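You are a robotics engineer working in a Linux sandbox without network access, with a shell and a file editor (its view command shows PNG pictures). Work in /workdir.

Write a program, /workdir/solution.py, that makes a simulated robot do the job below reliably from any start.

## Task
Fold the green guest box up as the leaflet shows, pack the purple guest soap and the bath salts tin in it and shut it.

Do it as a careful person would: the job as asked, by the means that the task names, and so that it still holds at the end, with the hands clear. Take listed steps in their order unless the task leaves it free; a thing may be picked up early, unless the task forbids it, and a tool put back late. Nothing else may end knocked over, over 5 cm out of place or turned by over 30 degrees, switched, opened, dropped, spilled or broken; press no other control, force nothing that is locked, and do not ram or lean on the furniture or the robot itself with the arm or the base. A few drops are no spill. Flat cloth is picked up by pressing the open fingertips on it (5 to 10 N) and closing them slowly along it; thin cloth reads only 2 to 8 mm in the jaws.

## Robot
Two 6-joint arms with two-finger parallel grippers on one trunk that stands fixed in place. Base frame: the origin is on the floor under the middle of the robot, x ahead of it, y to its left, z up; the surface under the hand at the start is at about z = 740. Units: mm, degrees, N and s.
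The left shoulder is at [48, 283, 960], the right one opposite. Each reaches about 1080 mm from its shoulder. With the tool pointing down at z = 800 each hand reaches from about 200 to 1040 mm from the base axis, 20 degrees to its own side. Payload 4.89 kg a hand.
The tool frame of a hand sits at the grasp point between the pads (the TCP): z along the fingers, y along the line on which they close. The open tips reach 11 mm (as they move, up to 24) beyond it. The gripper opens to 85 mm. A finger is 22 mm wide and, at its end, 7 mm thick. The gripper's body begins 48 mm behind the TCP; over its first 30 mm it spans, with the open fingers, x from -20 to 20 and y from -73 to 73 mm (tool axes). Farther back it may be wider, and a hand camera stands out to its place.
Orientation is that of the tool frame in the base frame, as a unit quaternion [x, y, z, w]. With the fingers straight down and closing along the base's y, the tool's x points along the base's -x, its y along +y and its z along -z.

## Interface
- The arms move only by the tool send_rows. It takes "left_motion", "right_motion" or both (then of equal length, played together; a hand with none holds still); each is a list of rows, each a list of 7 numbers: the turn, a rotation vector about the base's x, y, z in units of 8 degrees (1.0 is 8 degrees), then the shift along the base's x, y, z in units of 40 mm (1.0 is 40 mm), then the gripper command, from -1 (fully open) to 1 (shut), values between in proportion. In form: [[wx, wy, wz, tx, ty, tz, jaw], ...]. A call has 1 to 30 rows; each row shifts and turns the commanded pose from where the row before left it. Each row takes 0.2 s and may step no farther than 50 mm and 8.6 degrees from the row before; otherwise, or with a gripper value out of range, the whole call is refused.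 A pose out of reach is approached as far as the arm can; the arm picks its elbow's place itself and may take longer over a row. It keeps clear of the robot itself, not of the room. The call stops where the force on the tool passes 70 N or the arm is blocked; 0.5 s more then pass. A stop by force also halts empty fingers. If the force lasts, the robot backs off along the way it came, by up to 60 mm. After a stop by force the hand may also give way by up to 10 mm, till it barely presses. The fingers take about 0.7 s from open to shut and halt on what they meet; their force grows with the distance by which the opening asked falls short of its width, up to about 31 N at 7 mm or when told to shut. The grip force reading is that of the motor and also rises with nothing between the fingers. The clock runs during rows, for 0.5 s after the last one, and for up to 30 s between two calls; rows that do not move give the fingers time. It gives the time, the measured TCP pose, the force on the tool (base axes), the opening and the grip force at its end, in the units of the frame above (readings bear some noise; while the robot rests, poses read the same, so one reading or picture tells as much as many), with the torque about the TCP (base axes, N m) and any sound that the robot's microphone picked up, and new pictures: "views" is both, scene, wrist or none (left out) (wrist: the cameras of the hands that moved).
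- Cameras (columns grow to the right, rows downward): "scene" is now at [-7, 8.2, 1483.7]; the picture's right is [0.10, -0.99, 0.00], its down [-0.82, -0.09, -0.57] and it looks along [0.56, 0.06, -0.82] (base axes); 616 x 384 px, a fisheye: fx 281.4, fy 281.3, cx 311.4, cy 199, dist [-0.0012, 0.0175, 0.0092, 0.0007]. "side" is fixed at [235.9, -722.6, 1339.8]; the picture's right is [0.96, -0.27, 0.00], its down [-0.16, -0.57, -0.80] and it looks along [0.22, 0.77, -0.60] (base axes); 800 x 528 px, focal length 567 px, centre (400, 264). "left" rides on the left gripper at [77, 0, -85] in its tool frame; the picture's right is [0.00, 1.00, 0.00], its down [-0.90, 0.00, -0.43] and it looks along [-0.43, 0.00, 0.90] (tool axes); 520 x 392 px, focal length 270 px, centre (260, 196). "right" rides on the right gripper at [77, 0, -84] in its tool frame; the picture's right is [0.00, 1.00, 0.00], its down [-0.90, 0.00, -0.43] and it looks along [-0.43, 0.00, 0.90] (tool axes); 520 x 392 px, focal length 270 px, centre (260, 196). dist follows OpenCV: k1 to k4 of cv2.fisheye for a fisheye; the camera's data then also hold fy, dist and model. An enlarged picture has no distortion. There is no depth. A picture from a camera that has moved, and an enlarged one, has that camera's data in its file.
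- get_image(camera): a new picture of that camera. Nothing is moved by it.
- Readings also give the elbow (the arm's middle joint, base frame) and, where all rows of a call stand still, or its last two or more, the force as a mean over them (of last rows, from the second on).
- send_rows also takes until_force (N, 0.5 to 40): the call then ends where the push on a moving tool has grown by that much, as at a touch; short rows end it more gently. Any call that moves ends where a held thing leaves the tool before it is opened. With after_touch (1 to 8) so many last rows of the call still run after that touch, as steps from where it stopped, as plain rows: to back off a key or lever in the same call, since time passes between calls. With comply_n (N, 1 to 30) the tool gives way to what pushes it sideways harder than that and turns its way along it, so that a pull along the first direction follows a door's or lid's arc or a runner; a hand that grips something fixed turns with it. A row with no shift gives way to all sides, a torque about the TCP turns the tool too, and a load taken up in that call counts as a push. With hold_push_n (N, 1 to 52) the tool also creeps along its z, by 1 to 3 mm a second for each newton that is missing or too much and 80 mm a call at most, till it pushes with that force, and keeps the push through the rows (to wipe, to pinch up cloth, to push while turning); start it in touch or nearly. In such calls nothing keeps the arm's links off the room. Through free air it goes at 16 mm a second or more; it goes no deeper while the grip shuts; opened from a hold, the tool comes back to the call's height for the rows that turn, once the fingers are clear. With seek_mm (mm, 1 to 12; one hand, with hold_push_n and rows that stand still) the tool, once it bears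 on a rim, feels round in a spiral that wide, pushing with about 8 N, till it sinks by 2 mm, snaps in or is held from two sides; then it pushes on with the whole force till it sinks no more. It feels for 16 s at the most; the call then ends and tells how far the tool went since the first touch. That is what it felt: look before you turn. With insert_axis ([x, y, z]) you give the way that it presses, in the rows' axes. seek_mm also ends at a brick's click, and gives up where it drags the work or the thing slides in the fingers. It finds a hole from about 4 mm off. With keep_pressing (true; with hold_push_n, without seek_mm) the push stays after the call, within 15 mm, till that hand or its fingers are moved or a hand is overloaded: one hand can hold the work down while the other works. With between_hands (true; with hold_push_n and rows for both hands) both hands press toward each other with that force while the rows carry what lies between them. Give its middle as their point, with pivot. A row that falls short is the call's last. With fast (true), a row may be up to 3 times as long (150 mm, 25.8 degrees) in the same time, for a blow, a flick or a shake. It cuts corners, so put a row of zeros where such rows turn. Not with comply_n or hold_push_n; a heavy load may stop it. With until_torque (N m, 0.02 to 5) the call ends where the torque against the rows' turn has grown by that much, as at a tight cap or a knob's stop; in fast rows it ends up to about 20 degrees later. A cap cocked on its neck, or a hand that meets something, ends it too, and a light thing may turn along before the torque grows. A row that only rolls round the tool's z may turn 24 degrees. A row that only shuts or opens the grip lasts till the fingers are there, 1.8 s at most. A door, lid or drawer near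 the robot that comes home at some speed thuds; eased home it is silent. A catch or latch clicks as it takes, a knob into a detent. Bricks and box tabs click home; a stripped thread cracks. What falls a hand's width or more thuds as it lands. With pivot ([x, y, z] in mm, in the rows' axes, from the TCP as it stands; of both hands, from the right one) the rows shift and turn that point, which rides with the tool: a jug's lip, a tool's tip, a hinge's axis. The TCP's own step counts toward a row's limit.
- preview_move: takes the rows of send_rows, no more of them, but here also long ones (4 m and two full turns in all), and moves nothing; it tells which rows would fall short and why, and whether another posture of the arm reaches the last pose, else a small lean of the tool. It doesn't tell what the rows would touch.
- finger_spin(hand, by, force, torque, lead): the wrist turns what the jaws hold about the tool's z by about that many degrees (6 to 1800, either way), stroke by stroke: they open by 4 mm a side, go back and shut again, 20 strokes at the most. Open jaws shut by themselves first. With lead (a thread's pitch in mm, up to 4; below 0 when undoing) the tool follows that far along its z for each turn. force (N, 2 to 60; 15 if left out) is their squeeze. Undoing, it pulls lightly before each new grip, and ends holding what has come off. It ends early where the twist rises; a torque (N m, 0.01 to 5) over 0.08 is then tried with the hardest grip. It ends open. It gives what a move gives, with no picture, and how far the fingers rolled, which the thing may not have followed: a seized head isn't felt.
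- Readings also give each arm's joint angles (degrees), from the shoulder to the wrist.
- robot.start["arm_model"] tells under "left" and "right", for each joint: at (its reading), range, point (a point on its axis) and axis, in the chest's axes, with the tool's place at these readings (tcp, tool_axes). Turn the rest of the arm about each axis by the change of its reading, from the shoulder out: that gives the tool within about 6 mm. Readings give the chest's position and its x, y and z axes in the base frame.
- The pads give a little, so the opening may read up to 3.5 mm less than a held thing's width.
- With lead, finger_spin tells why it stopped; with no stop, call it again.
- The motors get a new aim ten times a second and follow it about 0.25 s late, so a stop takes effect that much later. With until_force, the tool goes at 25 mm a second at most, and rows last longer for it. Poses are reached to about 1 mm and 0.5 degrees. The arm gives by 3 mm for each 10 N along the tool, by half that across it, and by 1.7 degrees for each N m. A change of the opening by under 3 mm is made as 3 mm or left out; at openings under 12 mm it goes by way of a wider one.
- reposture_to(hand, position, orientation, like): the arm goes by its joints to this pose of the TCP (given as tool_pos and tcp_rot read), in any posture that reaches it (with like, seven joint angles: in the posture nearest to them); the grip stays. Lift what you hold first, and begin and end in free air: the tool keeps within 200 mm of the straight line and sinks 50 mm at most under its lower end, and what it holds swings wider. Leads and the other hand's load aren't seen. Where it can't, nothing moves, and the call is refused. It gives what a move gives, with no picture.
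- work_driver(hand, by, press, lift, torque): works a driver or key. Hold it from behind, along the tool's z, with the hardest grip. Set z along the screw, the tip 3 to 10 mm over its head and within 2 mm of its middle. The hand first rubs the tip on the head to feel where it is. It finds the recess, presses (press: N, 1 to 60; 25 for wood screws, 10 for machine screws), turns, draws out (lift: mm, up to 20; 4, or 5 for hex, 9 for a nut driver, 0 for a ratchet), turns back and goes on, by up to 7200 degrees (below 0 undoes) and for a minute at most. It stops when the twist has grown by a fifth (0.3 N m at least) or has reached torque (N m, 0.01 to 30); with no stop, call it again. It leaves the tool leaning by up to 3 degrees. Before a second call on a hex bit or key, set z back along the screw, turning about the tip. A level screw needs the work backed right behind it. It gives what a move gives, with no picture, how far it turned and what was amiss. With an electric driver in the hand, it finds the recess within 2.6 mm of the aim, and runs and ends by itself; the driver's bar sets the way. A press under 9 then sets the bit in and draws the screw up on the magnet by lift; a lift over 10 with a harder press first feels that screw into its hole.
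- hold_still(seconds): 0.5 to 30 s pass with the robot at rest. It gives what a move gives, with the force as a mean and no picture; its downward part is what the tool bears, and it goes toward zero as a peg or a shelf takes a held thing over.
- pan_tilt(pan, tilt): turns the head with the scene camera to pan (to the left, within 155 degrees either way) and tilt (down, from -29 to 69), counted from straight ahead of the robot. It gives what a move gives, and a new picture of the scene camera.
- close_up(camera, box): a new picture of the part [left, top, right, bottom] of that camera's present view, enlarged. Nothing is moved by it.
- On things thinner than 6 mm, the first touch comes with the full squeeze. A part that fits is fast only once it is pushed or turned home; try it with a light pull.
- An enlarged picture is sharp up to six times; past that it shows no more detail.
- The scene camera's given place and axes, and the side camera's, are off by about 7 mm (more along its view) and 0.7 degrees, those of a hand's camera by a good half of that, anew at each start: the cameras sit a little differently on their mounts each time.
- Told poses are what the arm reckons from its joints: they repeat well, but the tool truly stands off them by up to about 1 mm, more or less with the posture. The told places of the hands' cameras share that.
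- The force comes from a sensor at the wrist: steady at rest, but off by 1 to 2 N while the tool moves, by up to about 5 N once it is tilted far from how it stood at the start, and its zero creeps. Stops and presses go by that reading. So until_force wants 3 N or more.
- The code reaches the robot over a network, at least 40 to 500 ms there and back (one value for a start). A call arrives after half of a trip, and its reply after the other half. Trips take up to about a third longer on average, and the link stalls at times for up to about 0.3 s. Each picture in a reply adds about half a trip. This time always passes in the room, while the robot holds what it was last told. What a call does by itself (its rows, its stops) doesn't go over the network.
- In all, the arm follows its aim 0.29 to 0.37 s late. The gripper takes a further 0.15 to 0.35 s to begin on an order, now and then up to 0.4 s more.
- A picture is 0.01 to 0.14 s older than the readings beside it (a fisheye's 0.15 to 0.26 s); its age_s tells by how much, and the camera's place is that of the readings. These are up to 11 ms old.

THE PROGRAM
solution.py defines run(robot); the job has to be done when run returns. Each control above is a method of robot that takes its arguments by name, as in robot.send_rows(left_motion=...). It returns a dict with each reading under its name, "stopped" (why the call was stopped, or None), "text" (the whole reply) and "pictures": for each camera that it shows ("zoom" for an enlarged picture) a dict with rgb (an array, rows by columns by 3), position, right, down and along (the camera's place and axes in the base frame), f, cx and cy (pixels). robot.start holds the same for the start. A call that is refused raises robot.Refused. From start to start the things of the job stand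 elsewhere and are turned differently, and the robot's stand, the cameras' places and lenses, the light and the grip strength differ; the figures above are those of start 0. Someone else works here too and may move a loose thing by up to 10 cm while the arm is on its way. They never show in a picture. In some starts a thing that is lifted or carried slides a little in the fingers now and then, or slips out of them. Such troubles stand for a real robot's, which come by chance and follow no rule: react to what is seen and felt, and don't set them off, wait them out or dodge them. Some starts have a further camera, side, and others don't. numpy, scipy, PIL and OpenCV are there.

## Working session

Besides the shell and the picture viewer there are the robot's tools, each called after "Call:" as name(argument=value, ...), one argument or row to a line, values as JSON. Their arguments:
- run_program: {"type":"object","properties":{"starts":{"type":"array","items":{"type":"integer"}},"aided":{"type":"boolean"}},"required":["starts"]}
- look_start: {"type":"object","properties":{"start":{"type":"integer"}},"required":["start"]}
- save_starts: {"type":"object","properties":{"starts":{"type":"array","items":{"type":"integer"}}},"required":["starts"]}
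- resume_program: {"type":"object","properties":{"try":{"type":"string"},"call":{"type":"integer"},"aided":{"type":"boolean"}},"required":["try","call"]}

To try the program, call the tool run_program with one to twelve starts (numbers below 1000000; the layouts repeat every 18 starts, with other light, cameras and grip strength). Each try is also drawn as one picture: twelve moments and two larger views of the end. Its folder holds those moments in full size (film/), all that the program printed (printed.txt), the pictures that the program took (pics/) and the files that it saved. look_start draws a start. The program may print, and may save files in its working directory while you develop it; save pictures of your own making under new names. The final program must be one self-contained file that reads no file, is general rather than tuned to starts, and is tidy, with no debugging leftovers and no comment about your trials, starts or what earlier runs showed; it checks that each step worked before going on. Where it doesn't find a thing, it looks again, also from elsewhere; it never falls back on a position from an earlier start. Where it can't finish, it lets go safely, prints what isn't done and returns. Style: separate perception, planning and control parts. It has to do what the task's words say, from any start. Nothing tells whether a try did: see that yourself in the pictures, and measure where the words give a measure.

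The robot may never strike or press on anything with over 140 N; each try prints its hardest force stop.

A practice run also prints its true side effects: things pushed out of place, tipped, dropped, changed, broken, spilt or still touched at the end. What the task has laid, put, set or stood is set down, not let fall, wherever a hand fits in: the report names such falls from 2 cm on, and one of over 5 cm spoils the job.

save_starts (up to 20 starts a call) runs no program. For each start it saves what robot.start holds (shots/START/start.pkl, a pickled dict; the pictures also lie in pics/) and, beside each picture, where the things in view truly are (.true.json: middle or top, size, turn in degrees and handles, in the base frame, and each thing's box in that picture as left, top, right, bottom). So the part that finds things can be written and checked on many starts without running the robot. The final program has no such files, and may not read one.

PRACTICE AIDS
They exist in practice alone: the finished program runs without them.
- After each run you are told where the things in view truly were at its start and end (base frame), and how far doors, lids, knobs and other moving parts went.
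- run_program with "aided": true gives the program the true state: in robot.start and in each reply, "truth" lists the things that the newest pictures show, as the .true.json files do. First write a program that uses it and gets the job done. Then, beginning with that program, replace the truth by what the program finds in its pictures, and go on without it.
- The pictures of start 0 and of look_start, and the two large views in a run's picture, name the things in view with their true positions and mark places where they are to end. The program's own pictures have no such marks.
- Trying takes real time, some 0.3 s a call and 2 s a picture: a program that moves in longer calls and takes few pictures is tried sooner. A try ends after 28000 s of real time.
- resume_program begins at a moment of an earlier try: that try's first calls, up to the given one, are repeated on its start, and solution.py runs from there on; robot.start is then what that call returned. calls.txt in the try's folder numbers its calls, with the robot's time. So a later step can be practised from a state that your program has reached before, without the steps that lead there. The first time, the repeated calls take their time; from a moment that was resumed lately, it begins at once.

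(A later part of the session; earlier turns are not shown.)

View /workdir/dev/a.png

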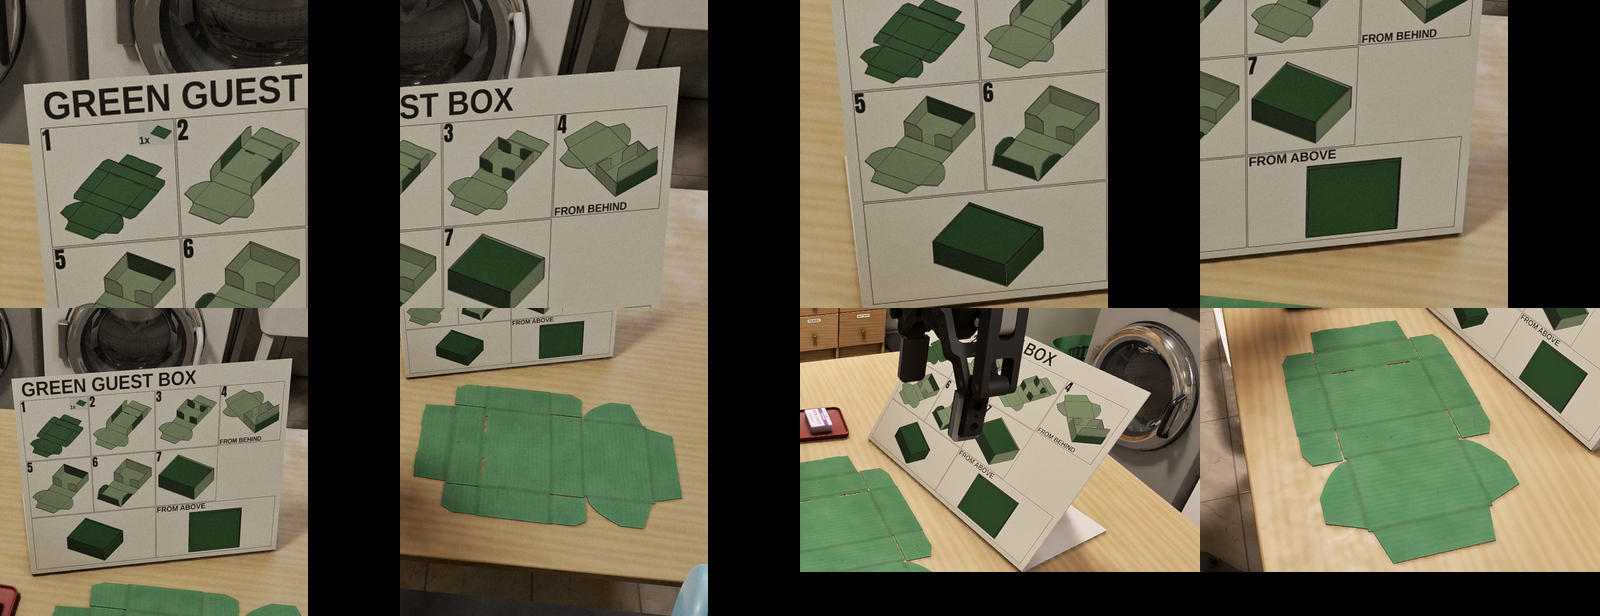

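```bash
cd /workdir; ls dev runs
```

```text
dev:
a.png
b.png
dry.py
e1.py
e10.py
e11.py
e2.py
e3.py
e4.py
e5.py
e6.py
e7.py
e8.py
e9.py
geo.py
kin.py
lib.py
m0.png
m1.png
mk.sh
mont.py
poses.json
rect.py
show.sh
steps.py
steps2.py
summ.py

runs:
002_start0
003_start0
004_start0
005_start0
006_start0
007_start0
008_start0
008_start1
008_start14
008_start15
008_start7
009_start0
010_start0
010_start11
010_start3
011_start0
011_start3
012_start3
013_start0
013_start3
014_start0
014_start11
014_start3
015_start3
016_start3
017_start3
018_start3
019_start3
020_start3
021_start3
022_start3
023_start3
```

```bash
cd /workdir/dev; cat lib.py; cat steps.py; cat steps2.py; cat e11.py; cat mk.sh show.sh
```

```text
import json
import numpy as np
from scipy.spatial.transform import Rotation as Rot
np.set_printoptions(precision=1, suppress=True, linewidth=200)
A = lambda *a: np.array(a, float)
def unit(v):
    v = np.asarray(v, float); return v / np.linalg.norm(v)
def ori(z, y):
    z = unit(z); y = unit(np.asarray(y, float) - z * np.dot(y, z))
    return Rot.from_matrix(np.column_stack([np.cross(y, z), y, z]))
def rx(a): return Rot.from_euler('x', a, degrees=True)
def ry(a): return Rot.from_euler('y', a, degrees=True)
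def rz(a): return Rot.from_euler('z', a, degrees=True)
DOWN = Rot.from_quat([0, 1, 0, 0])
def jaw(w): return float(np.clip(1 - 2 * w / 85.0, -1, 1))
def ext(w): return -35.3 + np.sqrt(59.4 ** 2 - (w / 2 - 5.33) ** 2)
def log(*a):
    with open('log.txt', 'a') as f: print(*a, file=f)
def fm(v, n=1): return '(' + ' '.join(f'{x + 0:.{n}f}'.replace('-0.0', '0') for x in v) + ')'
def short(seen): return ' '.join(''.join(w[0] for w in n.split()).upper() + f"={t['now']:.0f}" for n, t in sorted(seen.items()) if abs(t.get('now', 0)) > 1)
def at(tip, R, w=0, off=(0, 0, 0)):
    """waypoint that puts the point (off from the middle of the tips, tool axes) at tip"""
    return (np.asarray(tip) - R.apply(A(*off) + A(0, 0, ext(w))), R, w)
class Bot:
    def __init__(s, robot):
        s.r = robot; s.last = robot.start; s.truth = {}
        s.p = {h: A(*robot.start[h + '_tool_pos']) for h in ('left', 'right')}
        s.R = {h: Rot.from_quat(robot.start[h + '_tcp_rot']) for h in ('left', 'right')}
        s.w = {h: (lambda w: 0 if w < 2 else min(w, 85))(robot.start[h + '_gripper_width']) for h in ('left', 'right')}
        s.note(robot.start); s.n = 0; s.B = None; s.cams = {}
    def note(s, r):
        s.seen = {t['name'].replace('green guest box ', ''): t for t in r.get('truth') or []}
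        s.truth.update(s.seen)
    def sync(s, h):
        s.p[h] = A(*s.last[h + '_tool_pos']); s.R[h] = Rot.from_quat(s.last[h + '_tcp_rot'])
    def pos(s, h): return A(*s.last[h + '_tool_pos'])
    def tip(s, h): return s.pos(h) + Rot.from_quat(s.last[h + '_tcp_rot']).apply([0, 0, ext(s.last[h + '_gripper_width'])])
    def force(s, h): return A(*s.last[h + '_contact_force'])
    def rows(s, paths, step=30, turn=7):
        """paths: {hand: [(p,R,w),...]} same length"""
        n = max(len(v) for v in paths.values())
        cur = {h: (s.p[h], s.R[h], s.w[h]) for h in paths}
        out = {h: [] for h in paths}; s.owner = []
        for i in range(n):
            nxt = {}
            for h, v in paths.items():
                p, R, w = (list(v[min(i, len(v) - 1)]) + [None, None])[:3]
                nxt[h] = (cur[h][0] if p is None else np.asarray(p, float), cur[h][1] if R is None else R, cur[h][2] if w is None else w)
            k = 1
            for h in paths:
                k = max(k, int(np.ceil(np.linalg.norm(nxt[h][0] - cur[h][0]) / step - 1e-6)), int(np.ceil(np.degrees((nxt[h][1] * cur[h][1].inv()).magnitude()) / turn - 1e-6)))
            for h in paths:
                d = (nxt[h][0] - cur[h][0]) / k / 40; rv = np.degrees((nxt[h][1] * cur[h][1].inv()).as_rotvec()) / k / 8
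                out[h] += [[*map(float, rv), *map(float, d), jaw(nxt[h][2])]] * k
            cur = nxt; s.owner += [i] * k
        return out, cur
    def go(s, left=None, right=None, step=30, turn=7, views=None, tag='', carrying=False, **kw):
        paths = {h: v for h, v in (('left', left), ('right', right)) if v}
        out, cur = s.rows(paths, step, turn)
        n = len(next(iter(out.values())))
        stopped = None
        for i in range(0, n, 30):
            a = {h + '_motion': v[i:i + 30] for h, v in out.items()}
            if views and i + 30 >= n: a['views'] = views
            s.last = s.r.send_rows(**a, **kw); s.n += 1
            stopped = s.last['stopped']
            if stopped: break
        s.note(s.last)
        for h in paths: s.p[h], s.R[h], s.w[h] = cur[h]
        msg = f"#{s.n} {tag} t{s.last['clock']:.0f}"
        for h in paths:
            er = np.degrees((Rot.from_quat(s.last[h + '_tcp_rot']) * s.R[h].inv()).magnitude())
            msg += f" {h[0].upper()}{fm(s.B.inv(s.tip(h)))} e{fm(s.B.R.inv().apply(s.pos(h) - s.p[h]))} F{fm(s.B.R.inv().apply(s.force(h)), 0)}" + (f" {er:.0f}d" if er > 1.5 else '') + (f" w{s.last[h + '_gripper_width']:.1f}" if s.last[h + '_gripper_width'] > .5 else '')
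        rest = {h: [(s.p[h], s.R[h], s.w[h])] for h in s.p if h not in paths}
        if stopped or 'hold_push_n' in kw:
            for h in (s.p if stopped else paths): s.sync(h)
        extra = [l for l in s.last['text'].split('\n') if not l.startswith(('clock', 'left', 'right', 'chest', 'head', 'stops so far'))]
        extra = [e[:200] for e in extra if e and e != stopped]
        if tag or stopped or extra: log(msg, (stopped or '')[:66], *extra)
        if stopped and 'held thing left' in stopped and not carrying:
            k = s.owner[min(len(s.owner) - 1, i + int(stopped.split('row ')[1].split()[0]) - 1)]
            return s.go(**rest, **{h: v[min(k, len(v) - 1):] for h, v in paths.items()}, step=step, turn=turn, views=views, tag=tag, **kw)
        return s.last
    def pic(s, cam):
        r = s.r.get_image(camera=cam); s.n += 1; s.note(r); s.cams[cam] = r['pictures'][cam]; return r['pictures'][cam]
    def zoom(s, cam, point, size):
        c = s.cams.get(cam) or s.pic(cam)
        d = np.asarray(point) - c['position']; x, y, z = d @ c['right'], d @ c['down'], d @ c['along']
        if cam == 'scene':
            r = np.hypot(x, y); th = np.arctan2(r, z); u, v = c['cx'] + c['f'] * th * x / r, c['cy'] + c['f'] * th * y / r
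        else:
            u, v = c['cx'] + c['f'] * x / z, c['cy'] + c['f'] * y / z
        h = size / 2 * c['f'] / np.linalg.norm(d); k = 1.0 if cam == 'scene' else 0.66
        r = s.r.close_up(camera=cam, box=[max(0, int(u - h)), max(0, int(v - h * k)), min(c['rgb'].shape[1], int(u + h)), min(c['rgb'].shape[0], int(v + h * k))]); s.n += 1; s.note(r)
        return r['pictures']['zoom']
    def angles(s, tag=''):
        log(f'#{s.n}', tag, 'ANG', short(s.seen), *[('TILT', t['tilt']) for n, t in s.seen.items() if n == 'green guest box' and t['tilt']])
class Frame:
    def __init__(s, x, y, yaw, z=740.0):
        s.o = A(x, y, z); s.R = rz(yaw)
    def __call__(s, u, v, z): return s.o + s.R.apply([u, v, z])
    def inv(s, p): return s.R.inv().apply(np.asarray(p) - s.o)
POSES = [[439.3, -79.24, -1.35], [391.7, -129.51, 3.05], [343.33, -28.5, -5.98], [393.71, -115.51, 26.88], [407.51, -194.45, -27.0], [400.02, -186.45, 6.64], [362.08, -219.16, 19.12], [439.87, -98.7, 1.26], [387.8, -210.07, -8.89], [400.88, -24.38, 8.12], [365.0, -28.41, -14.86], [429.53, -28.92, -26.69], [345.56, -150.61, -4.51], [401.35, -230.7, -6.95], [391.42, -31.88, -1.29], [400.07, -29.93, 0.04], [343.39, -212.01, 17.14], [412.54, -187.03, 13.76]]
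def layout(robot):
    c = [t['centre'] for t in robot.start['truth'] if t['name'] == 'green guest box'][0]
    i = int(np.argmin([np.hypot(p[0] - c[0], p[1] - c[1]) for p in POSES]))
    return i, Frame(*POSES[i])

REF = {('green guest box', 'centre'): (0, 0), ('inside', 'top'): (0, -1.34), ('back wall', 'pivot'): (0, -62), ('front wall', 'pivot'): (0, 62), ('left side', 'pivot'): (81, 0), ('right side', 'pivot'): (-81, 0)}
FLAT = {'lid': ((0, -116.1), ['back wall']), 'lid flap': ((0, -232.95), ['back wall', 'lid']), 'left lid wing': ((77.4, -175.1), ['back wall', 'lid']), 'right lid wing': ((-77.4, -175.1), ['back wall', 'lid']),
        'wall top': ((0, 116.05), ['front wall']), 'inner wall': ((0, 120.7), ['front wall', 'wall top']), 'left back ear': ((108.7, -59.65), ['left side']), 'left front ear': ((108.7, 59.65), ['left side']),
        'right back ear': ((-108.7, -59.65), ['right side']), 'right front ear': ((-108.7, 59.65), ['right side'])}
def locate(b, cams=('scene',)):
    seen = {}
    for c in cams: b.pic(c); seen.update(b.seen)
    b.seen = seen; P = []; Q = []
    for (n, k), p in REF.items():
        if n in seen: P.append(p); Q.append(seen[n][k][:2])
    for n, (p, chain) in FLAT.items():
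        if n in seen and all(abs(b.truth.get(c, {'now': 9})['now']) < 4 for c in chain): P.append(p); Q.append(seen[n]['pivot'][:2])
    if len(P) < 2 or np.ptp(np.array(P), axis=0).max() < 50:
        b.angles('no fix'); return b.B
    P = np.array(P, float); Q = np.array(Q, float); p = P - P.mean(0); q = Q - Q.mean(0)
    a = np.degrees(np.arctan2((p[:, 0] * q[:, 1] - p[:, 1] * q[:, 0]).sum(), (p * q).sum()))
    o = Q.mean(0) - rz(a).apply([*P.mean(0), 0])[:2]
    B = Frame(*o, a)
    log(f'#{b.n} LOC moved', fm(b.B.inv(B.o)[:2]), round(np.degrees((B.R * b.B.R.inv()).as_rotvec()[2]), 1), short(seen), *[('TILT', t['tilt']) for n, t in seen.items() if n == 'green guest box' and t['tilt']])
    b.B = B
    return B
U, V, Z = A(1, 0, 0), A(0, 1, 0), A(0, 0, 1)
STILL = [(None,)]; DRY = False; DIAG = []
def sind(a): return np.sin(np.radians(a))
def cosd(a): return np.cos(np.radians(a))
def hand(cam, lean=0, toward=V):
    """box-frame orientation: fingers down, camera toward cam, body leaning toward a side"""
    return Rot.from_rotvec(np.radians(lean) * np.cross(Z, toward)) * ori(-Z, np.cross(-Z, cam))
def W(b, p, R, w=0, off=(0, 0, 0)): return at(b.B(*p), b.B.R * R, w, off)
def where(b, h, off=(0, 0, 0)): return b.B.inv(b.tip(h) + Rot.from_quat(b.last[h + '_tcp_rot']).apply(A(*off)))
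def F(b, h): return b.B.R.inv().apply(b.force(h))
def mine(h): return V if h == 'left' else -V
def hover(b, h, z=110):
    p = b.p[h].copy(); p[2] = max(p[2], 740 + z + 24); return (p,)
def move(b, h, path, tag='', **kw): return b.go(**{h: path}, step=45, turn=8.5, tag=tag, **kw)
def hold(b, h, u, v, lean=30, z=1.5, depth=10, approach=True, w=0):
    R = hand(mine(h), lean, mine(h)); o = (11, 0, 0)
    path = [hover(b, h), W(b, (u, v, 100), R, w, o)] if approach else []
    move(b, h, path + [W(b, (u, v, z + k), R, w, o) for k in (10, 3, -1, -depth / 2, -depth)], 'hold')
def unhold(b, h, z=100):
    p = b.p[h]
    move(b, h, [(p + 6 * Z, None, b.w[h] + 4), (p + 14 * Z,), (p + (z + 8) * Z,)])
class Edge:
    """poses of a slightly open hand whose fingers' narrow faces push a panel's edge"""
    def __init__(s, b, hinge, out, L, cam, side, w=24):
        s.b, s.H, s.out, s.L, s.cam, s.side, s.w = b, A(*hinge, 0), out, L, cam, side, w
        s.corners = np.array([(x, y * (w / 2 + 5.2), 0) for x in (-11, 11) for y in (-1, 1)]); s.dz = 0; s.lean = 1
    def R(s, rho, psi):
        return Rot.from_rotvec(np.radians(psi) * np.cross(s.side, s.out)) * Rot.from_rotvec(np.radians(s.lean) * np.cross(Z, -s.out)) * hand(s.cam, rho, s.side)
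    def __call__(s, x, z, rho=12, psi=-5):
        R = s.R(rho, psi); c = R.apply(s.corners)
        return W(s.b, s.H + (x - (c @ s.out).min()) * s.out + (z + s.dz - c[:, 2].min()) * Z, R, s.w)
    def where(s, h):
        c = np.array([where(s.b, h, o) for o in s.corners]) - s.H
        return (c @ s.out).min(), c[:, 2].min()
    def arc(s, t, e=0, drop=10):
        n = A(sind(t), -cosd(t)); d = A(cosd(t), sind(t))
        if t < 90: return s(s.L * d[0] + .75 * n[0] - e, max(1, s.L * d[1] + .75 - drop))
        return s(*(A(0, .75) + (s.L - drop) * d + .75 * n))
def lift(b, h, E, approach=True, gap=6, skim=.3):
    L = E.L; E.dz = 0; P = lambda x, z: E(x, z, -1, 4)
    move(b, h, ([hover(b, h), P(L + gap, 100)] if approach else []) + [P(L + gap, 12), P(L + gap, 5)])
    ez = E.where(h)[1] - 5; f0 = F(b, h)
    move(b, h, [P(L + gap, z - ez) for z in (2, 0, -1.5, -2.5)])
    zt = 0 if DRY else E.where(h)[1]; E.dz = zt - ez
    x = L - 2
    move(b, h, [P(L + gap, skim + .6), P(L + gap, skim), P(L + gap / 2, skim), P(L, skim), P(x, skim)], f'engage zt={zt:.1f}')
    for k in range(4):
        f = F(b, h) - f0
        if f @ E.out - .6 * max(0, f[2]) > 2 or DRY: break
        if E.where(h)[1] - zt > 1.2 or k == 3:
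            move(b, h, [P(x, 5), P(L + gap, 12)]); return False
        x -= 1.7; move(b, h, [P(x, skim)], 'more')
    H = E.H; E.H = H + (0 if DRY else E.where(h)[0] - L) * E.out
    path = [E(L - 1.8, skim, 1, 4), E(L - 1.9, .6, 4, 4), E(L - 2, .8, 8, 4), E(L - 2.2, 1, 12, 4), E(L - 2.6, 1, 12, 0), E(L - 3.2, 1)] + [E.arc(t, 3, 6.5) for t in (11, 16, 21, 27, 33)]
    if DIAG:
        for p in path[:8]:
            b.go(**{h: [p]}, tag='diag'); b.pic('scene'); log('   ', [round(t['now'], 1) for n, t in b.seen.items() if n == DIAG[0]], fm(E.where(h)))
        path = path[8:]; DIAG.pop()
    b.go(**{h: path}, tag='handover')
    f = F(b, h) - f0; fr = f @ E.out
    if fr > 2 or DRY: return True
    E.H = H; move(b, h, [E(L + gap, 15)])
    return False
def raise_edge(b, h, E, **kw):
    for k, skim in enumerate((.3, 0, .5, -.3, .2, .6)):
        if lift(b, h, E, approach=k == 0, skim=skim, **kw): return
        locate(b)
    raise SystemExit('no lift')
def fold(b, hinge, out, L, cam, side, over, h='right', wait=1):
    E = Edge(b, hinge, out, L, cam, side); raise_edge(b, h, E)
    b.go(**{h: [E.arc(42, 2.5, 7), E.arc(52, 1.5, 9), E.arc(64, .5, 11)] + [E.arc(t, 0, 12) for t in np.linspace(76, over, 7)] + STILL * wait}, tag='over')
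    b.pic('scene'); b.angles('over')
    b.go(**{h: [E.arc(t, 0, 12) for t in np.linspace(over, 90, 4)[1:]] + [E(22, L - 12), E(22, 100)]})
def ear(b, h, su, sv, over=158, z=23, r=40):
    """su: which side (sign of u), sv: front +1 or back -1"""
    R = hand(sv * V); H = A(81 * su, 59.6 * sv, z); inw = -su * U; fw = sv * V
    def P(a):
        d2 = inw * sind(a) + fw * cosd(a); n2 = -inw * cosd(a) + fw * sind(a)
        c = H + r * d2 + 0.75 * n2 + 11 * fw - 12 * inw * np.clip((105 - a) / 30, 0, 1)
        w = max(16, (c - H) @ inw + np.interp(a, [105, 135], [30, .75])) if a < 150 else (c - H) @ inw + .75
        return W(b, c - inw * w / 2, R, w)
    p0 = P(0); s = b.B.R.apply(-inw * 20)
    move(b, h, [hover(b, h, 90), (p0[0] + s + 66 * Z, *p0[1:]), (p0[0] + s, *p0[1:])])
    b.go(**{h: [P(a) for a in (0, 15, 30, 45, 60, 75, 90, 105, 120, 135, 148, over)] + STILL * 2}, tag='ear')
    b.pic('scene'); b.angles('over')
    p = P(105)
    b.go(**{h: [P(135), p, p, (p[0] + 20 * Z,), (p[0] + 66 * Z,)]})
def park(b, h, z=130):
    v = 200 if h == 'left' else -260
    move(b, h, [hover(b, h), W(b, (-20, v, z), hand(mine(h)))])
def shot(b, u=0, v=0, size=330):
    b.zoom('scene', b.B(u, v, 20), size)
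def sides(b):
    hold(b, 'left', 15, 35, w=32)
    fold(b, (-81, -22), -U, 54.4, -U, -V, 146); locate(b)
    unhold(b, 'left', 12); hold(b, 'left', -15, 35, approach=False, w=32)
    fold(b, (81, -25), U, 54.4, -U, -V, 146)
    locate(b)
def ears(b):
    ear(b, 'right', -1, -1); ear(b, 'right', 1, -1); park(b, 'right')
    unhold(b, 'left'); park(b, 'left'); locate(b); shot(b)
    hold(b, 'right', 0, -12, lean=30, w=24)
    ear(b, 'left', -1, 1); ear(b, 'left', 1, 1); park(b, 'left'); locate(b); shot(b)
PROFILE = A((0, 0), (5.2, 0), (12, 6), (12, 35))
def front_pose(b, th, phi, d, beta, w, margin=0, cam=-U):
    """inner finger on the inner wall's outer face at d from its hinge"""
    dirn = lambda a: cosd(a) * V + sind(a) * Z
    nrm = lambda a: sind(a) * V - cosd(a) * Z
    H1 = A(0, 62, .75) + 54 * dirn(th) + 4.7 * dirn(th + np.interp(phi, [0, 50, 140, 180], [0, 12, 14, 45])); a = th + phi
    e = cosd(beta) * V - sind(beta) * Z; up = sind(beta) * V + cosd(beta) * Z
    if a < 90:
        edge = H1 + 51.6 * dirn(a) + .75 * nrm(a); drop = min(20 if a < 60 else 15, edge[2] - 2.5)
        p = edge + 12 * e - drop * up
    else:
        pts = [-y * e + s * up for y, s in PROFILE[:3]]
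        q = min(pts, key=lambda q: q @ nrm(a))
        p = H1 + d * dirn(a) + .75 * nrm(a) - q
    if w is None: w = max(0, (.75 + margin - (p - A(0, 62, .75)) @ nrm(th)) / (e @ nrm(th)))
    return W(b, p + e * w / 2, hand(cam, beta, V), w)
def front(b):
    E = Edge(b, (0, 120.7), V, 51.6, V, -U); raise_edge(b, 'left', E, gap=5)
    b.go(left=[E.arc(45, 2.5, 7), E.arc(58, 1.5, 9), E.arc(72, .5, 11), E.arc(60, 0, 13), E(62, 22)], tag='inner up')
    b.pic('scene'); b.angles('lifted')
    P = lambda *a: front_pose(b, *a)
    R = hand(-U)
    move(b, 'left', [W(b, (0, 186, 20), R)]); b.go(left=[W(b, (0, 184, 3), R)] + [P(0, 24, 42, 0, 0), P(4, 34, 42, 0, 0), P(10, 43, 42, 0, 0), P(17, 48, 42, 0, 0), P(25, 52, 42, 0, 0), P(35, 52, 40, 0, 0), P(45, 52, 38, 0, 0)], tag='raise1')
    b.pic('scene'); b.angles('45/52')
    roll(b)
def draw_sides(b, lean=8):
    R = hand(-V, lean, -V)
    def P(sig, dz):
        u = 81 + 46.3 * cosd(sig) - 51.5 * sind(sig); z = .75 + 46.3 * sind(sig) + 51.5 * cosd(sig)
        return W(b, (0, -62, z + dz), R, min(85, 2 * (u - 3.5)))
    move(b, 'right', [hover(b, 'right', 90), P(72, 35), P(72, 8)])
    b.go(right=[P(72, 2), P(72, -1.5)] + [P(s, -1.5) for s in (75, 78, 81, 84, 87, 90, 92)] + [P(92, -3), P(92, -6)] + STILL, tag='draw')
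    b.pic('scene'); b.angles('drawn')
def roll(b):
    P = lambda *a: front_pose(b, *a)
    b.go(left=[P(53, 60, 38, 0, 12), P(61, 63, 38, 2, 22), P(69, 66, 38, 6, 32), P(77, 68, 37, 10, 40), P(84, 72, 36, 16, None, 10),
               P(87, 82, 36, 21, None, 4), P(89, 94, 36, 24, None, 2), P(89, 106, 36, 24, None, 1),
               P(90, 118, 36, 21, None), P(90, 132, 36, 16, None), P(90, 146, 36, 11, None), P(90, 158, 36, 6, None), P(90, 168, 36, 2, None)] + STILL, tag='roll')
    b.pic('scene'); b.angles('90/168')
def seat(b, w=8.8):
    def T(g, z, w=w):
        """palm edge at height z"""
        R = hand(-U, g, U); return W(b, (-36 * sind(g), 63.2 - max(w, 6) / 2, z - 72 * cosd(g) + 20 * sind(g)), R, w)
    b.go(left=[T(14, 84), T(28, 74), T(40, 64), T(48, 58), T(48, 53)], tag='tilt')
    b.go(left=[T(48, 53, 4)] + STILL * 3, tag='close')
    b.pic('scene'); b.angles('closed')
    for z in (48, 44, 40, 36, 32):
        r = b.go(left=[T(48, z, 4)] + STILL, tag=f'press {z}')
        b.pic('scene'); b.angles('press')
        if 'click' in r['text'] or F(b, 'left')[2] > 50: break
    shot(b, 0, 50, 260)
    b.go(left=[T(48, 52, 4), (None, None, 24)] + STILL * 2 + [T(48, 64, 24)], tag='open')
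    b.pic('scene'); b.angles('open')
    move(b, 'left', [T(48, 64, 40), T(48, 130, 40)]); park(b, 'left'); locate(b); shot(b, 0, 50, 260)
def wings(b):
    hold(b, 'left', 0, -133, lean=25, w=32)
    fold(b, (-77.4, -190), -U, 48.3, -U, -V, 182); locate(b)
    fold(b, (77.4, -190), U, 48.3, -U, -V, 182, wait=15); locate(b)
    fold(b, (0, -233), -V, 46.3, -V, U, 182); locate(b)
    move(b, 'right', [W(b, (0, -300, 110), hand(-V))]); unhold(b, 'left'); locate(b); shot(b, 0, -100, 420)
def pack(b, name, u, width):
    t = b.truth[name]; c = b.B.inv(A(*t['centre']))
    a = t['yaw'] - np.degrees(b.B.R.as_rotvec()[2]) if width < 48 else 0; a = (a + 90) % 180 - 90
    R = rz(a) * hand(-U); top = c[2] + t['size'][2] / 2
    P = lambda z, w: W(b, (c[0], c[1], z), R, w)
    move(b, 'left', [hover(b, 'left'), P(110, width + 20), P(top + 10, width + 20), P(top - 10, width + 14)])
    p = P(top - 11, width)
    b.go(left=[(p[0], None, width - 4)] + STILL * 3, tag='grip')
    Q = lambda z: (W(b, (u, -6, z), hand(-U), width)[0], b.B.R * hand(-U), width - 4)
    b.go(left=[(p[0] + 20 * Z,), (p[0] + 65 * Z,), Q(78), Q(30), Q(1.5 + t['size'][2] - 11 + 1)], tag='carry', carrying=True)
    b.go(left=[(None, None, width + 6)] + STILL * 2 + [(b.p['left'] + 20 * Z,), (b.p['left'] + 90 * Z,)], tag='release')
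    locate(b)
def lid(b, uh=46, ur=-48):
    R = hand(V, 22, V)
    move(b, 'left', [hover(b, 'left'), W(b, (uh, 66, 100), R, 32)] + [W(b, (uh, 66, 54.2 + k), R, 32) for k in (10, 3, -1, -4, -8)], 'hold')
    H0 = A(0, -62, .75)
    def G(t, w, back=0):
        R0 = hand(-V, 40, -V); Q = rx(-t)
        return W(b, H0 + Q.apply(A(-80, -176, 24) - H0 - R0.apply([0, 0, back])), Q * R0, w)
    move(b, 'right', [hover(b, 'right'), G(0, 30, 110), G(0, 30, 50)])
    b.go(right=[G(0, 30), G(0, 0)] + STILL * 4, tag='wing grip')
    b.go(right=[G(t, 0) for t in range(6, 73, 6)] + [G(t, 0) for t in range(66, 29, -6)], tag='raise', carrying=True)
    b.go(right=[G(30, 30)] + STILL * 3 + [G(30, 30, 90)], tag='let go')
    locate(b)
    def K(p, lean, w=85, back=0):
        """rear finger's tip at p"""
        R = hand(-U, lean, -V)
        return W(b, A(ur, *p) + w / 2 * A(0, cosd(lean), sind(lean)) + back * A(0, -sind(lean), cosd(lean)), R, w)
    C = lambda t, r: A(-62, .75) + r * A(-cosd(t), sind(t)) - .75 * A(sind(t), cosd(t))
    p = C(26, 171) - 24 * A(cosd(35), sind(35)) + 24 * A(sind(35), -cosd(35))
    move(b, 'right', [K(p, 35, back=120), K(p, 35, back=60)])
    b.go(right=[K(p, 35)], tag='straddle'); locate(b); shot(b, 0, -100, 420)
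    b.go(right=[K(C(20, 158), 37), K(C(30, 154), 40), K(C(40, 150), 42), K(C(50, 144), 42), K(C(60, 137), 42), K(C(70, 130), 42), K(C(80, 123), 41), K(C(90, 117), 40)] + STILL, tag='upright')
    locate(b)
    def Ld(psi, l, lean, w):
        return K(A(-61, 54.85) + l * A(cosd(psi), sind(psi)) + .75 * A(-sind(psi), cosd(psi)), lean, w)
    for path in ([Ld(83, 63, 38, 85), Ld(76, 63, 35, 85), Ld(69, 63, 32, 80)], [Ld(63, 64, 29, 72), Ld(58, 64, 27, 62), Ld(54, 64, 24, 51)] + STILL, [Ld(48, 64, 18, 51), Ld(42, 64, 12, 51)],
                 [Ld(36, 64, 6, 51), Ld(30, 64, 0, 51), Ld(24, 64, 0, 51), Ld(19, 64, 0, 52)]):
        b.go(right=path + STILL, tag='over'); locate(b); shot(b, 0, -20, 300)
    b.go(right=[Ld(17, 66, 0, 70)] + STILL * 2 + [Ld(14, 70, 0, 68)], tag='open'); locate(b)
    p = b.p['left']
    move(b, 'left', [(p + 6 * Z, None, 36), (p + 16 * Z,), W(b, (uh, 110, 90), R, 36)]); park(b, 'left')
    b.go(right=[Ld(10, 78, 0, 60), Ld(6, 86, 0, 52), Ld(3, 94, 0, 44), Ld(1, 98, 0, 40)] + STILL, tag='down'); locate(b); shot(b, 0, 0, 300)
    p = b.p['right']
    for z in (3, 7, 11, 15):
        r = b.go(right=[(p - z * Z,)] + STILL, tag=f'press {z}'); b.pic('scene'); b.angles()
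        if 'click' in r['text']: break
    b.go(right=[(p, None, 44)] + [(p + k * Z,) for k in (5, 10, 20, 40, 80)]); park(b, 'right'); locate(b); shot(b, 0, 0, 300)
def run(robot):
    b=Bot(robot)
    b.B=Frame(*POSES[3]); locate(b)
    DIAG.extend(['right lid wing']*2); wings(b)
    pack(b,'purple guest soap',-29,46); pack(b,'bath salts tin',39,50)
    lid(b)
#!/bin/sh
cd /workdir; cat dev/lib.py "$@" > solution.py; python3 -m py_compile solution.py
#!/bin/sh
# show.sh nruns cols scale : last runs' logs + montage of zooms
cd /workdir; RS=$(ls -d runs/* | tail -${1:-1}); date; P=""
for R in $RS; do echo $R; cut -c1-${W:-220} $R/log.txt | tail -n +${FROM:-1}; tail -n 6 $R/printed.txt; P="$P $(ls $R/pics/*zoom.png 2>/dev/null)"; done
python3 dev/mont.py dev/a.png ${2:-4} ${3:-0.5} $P
```

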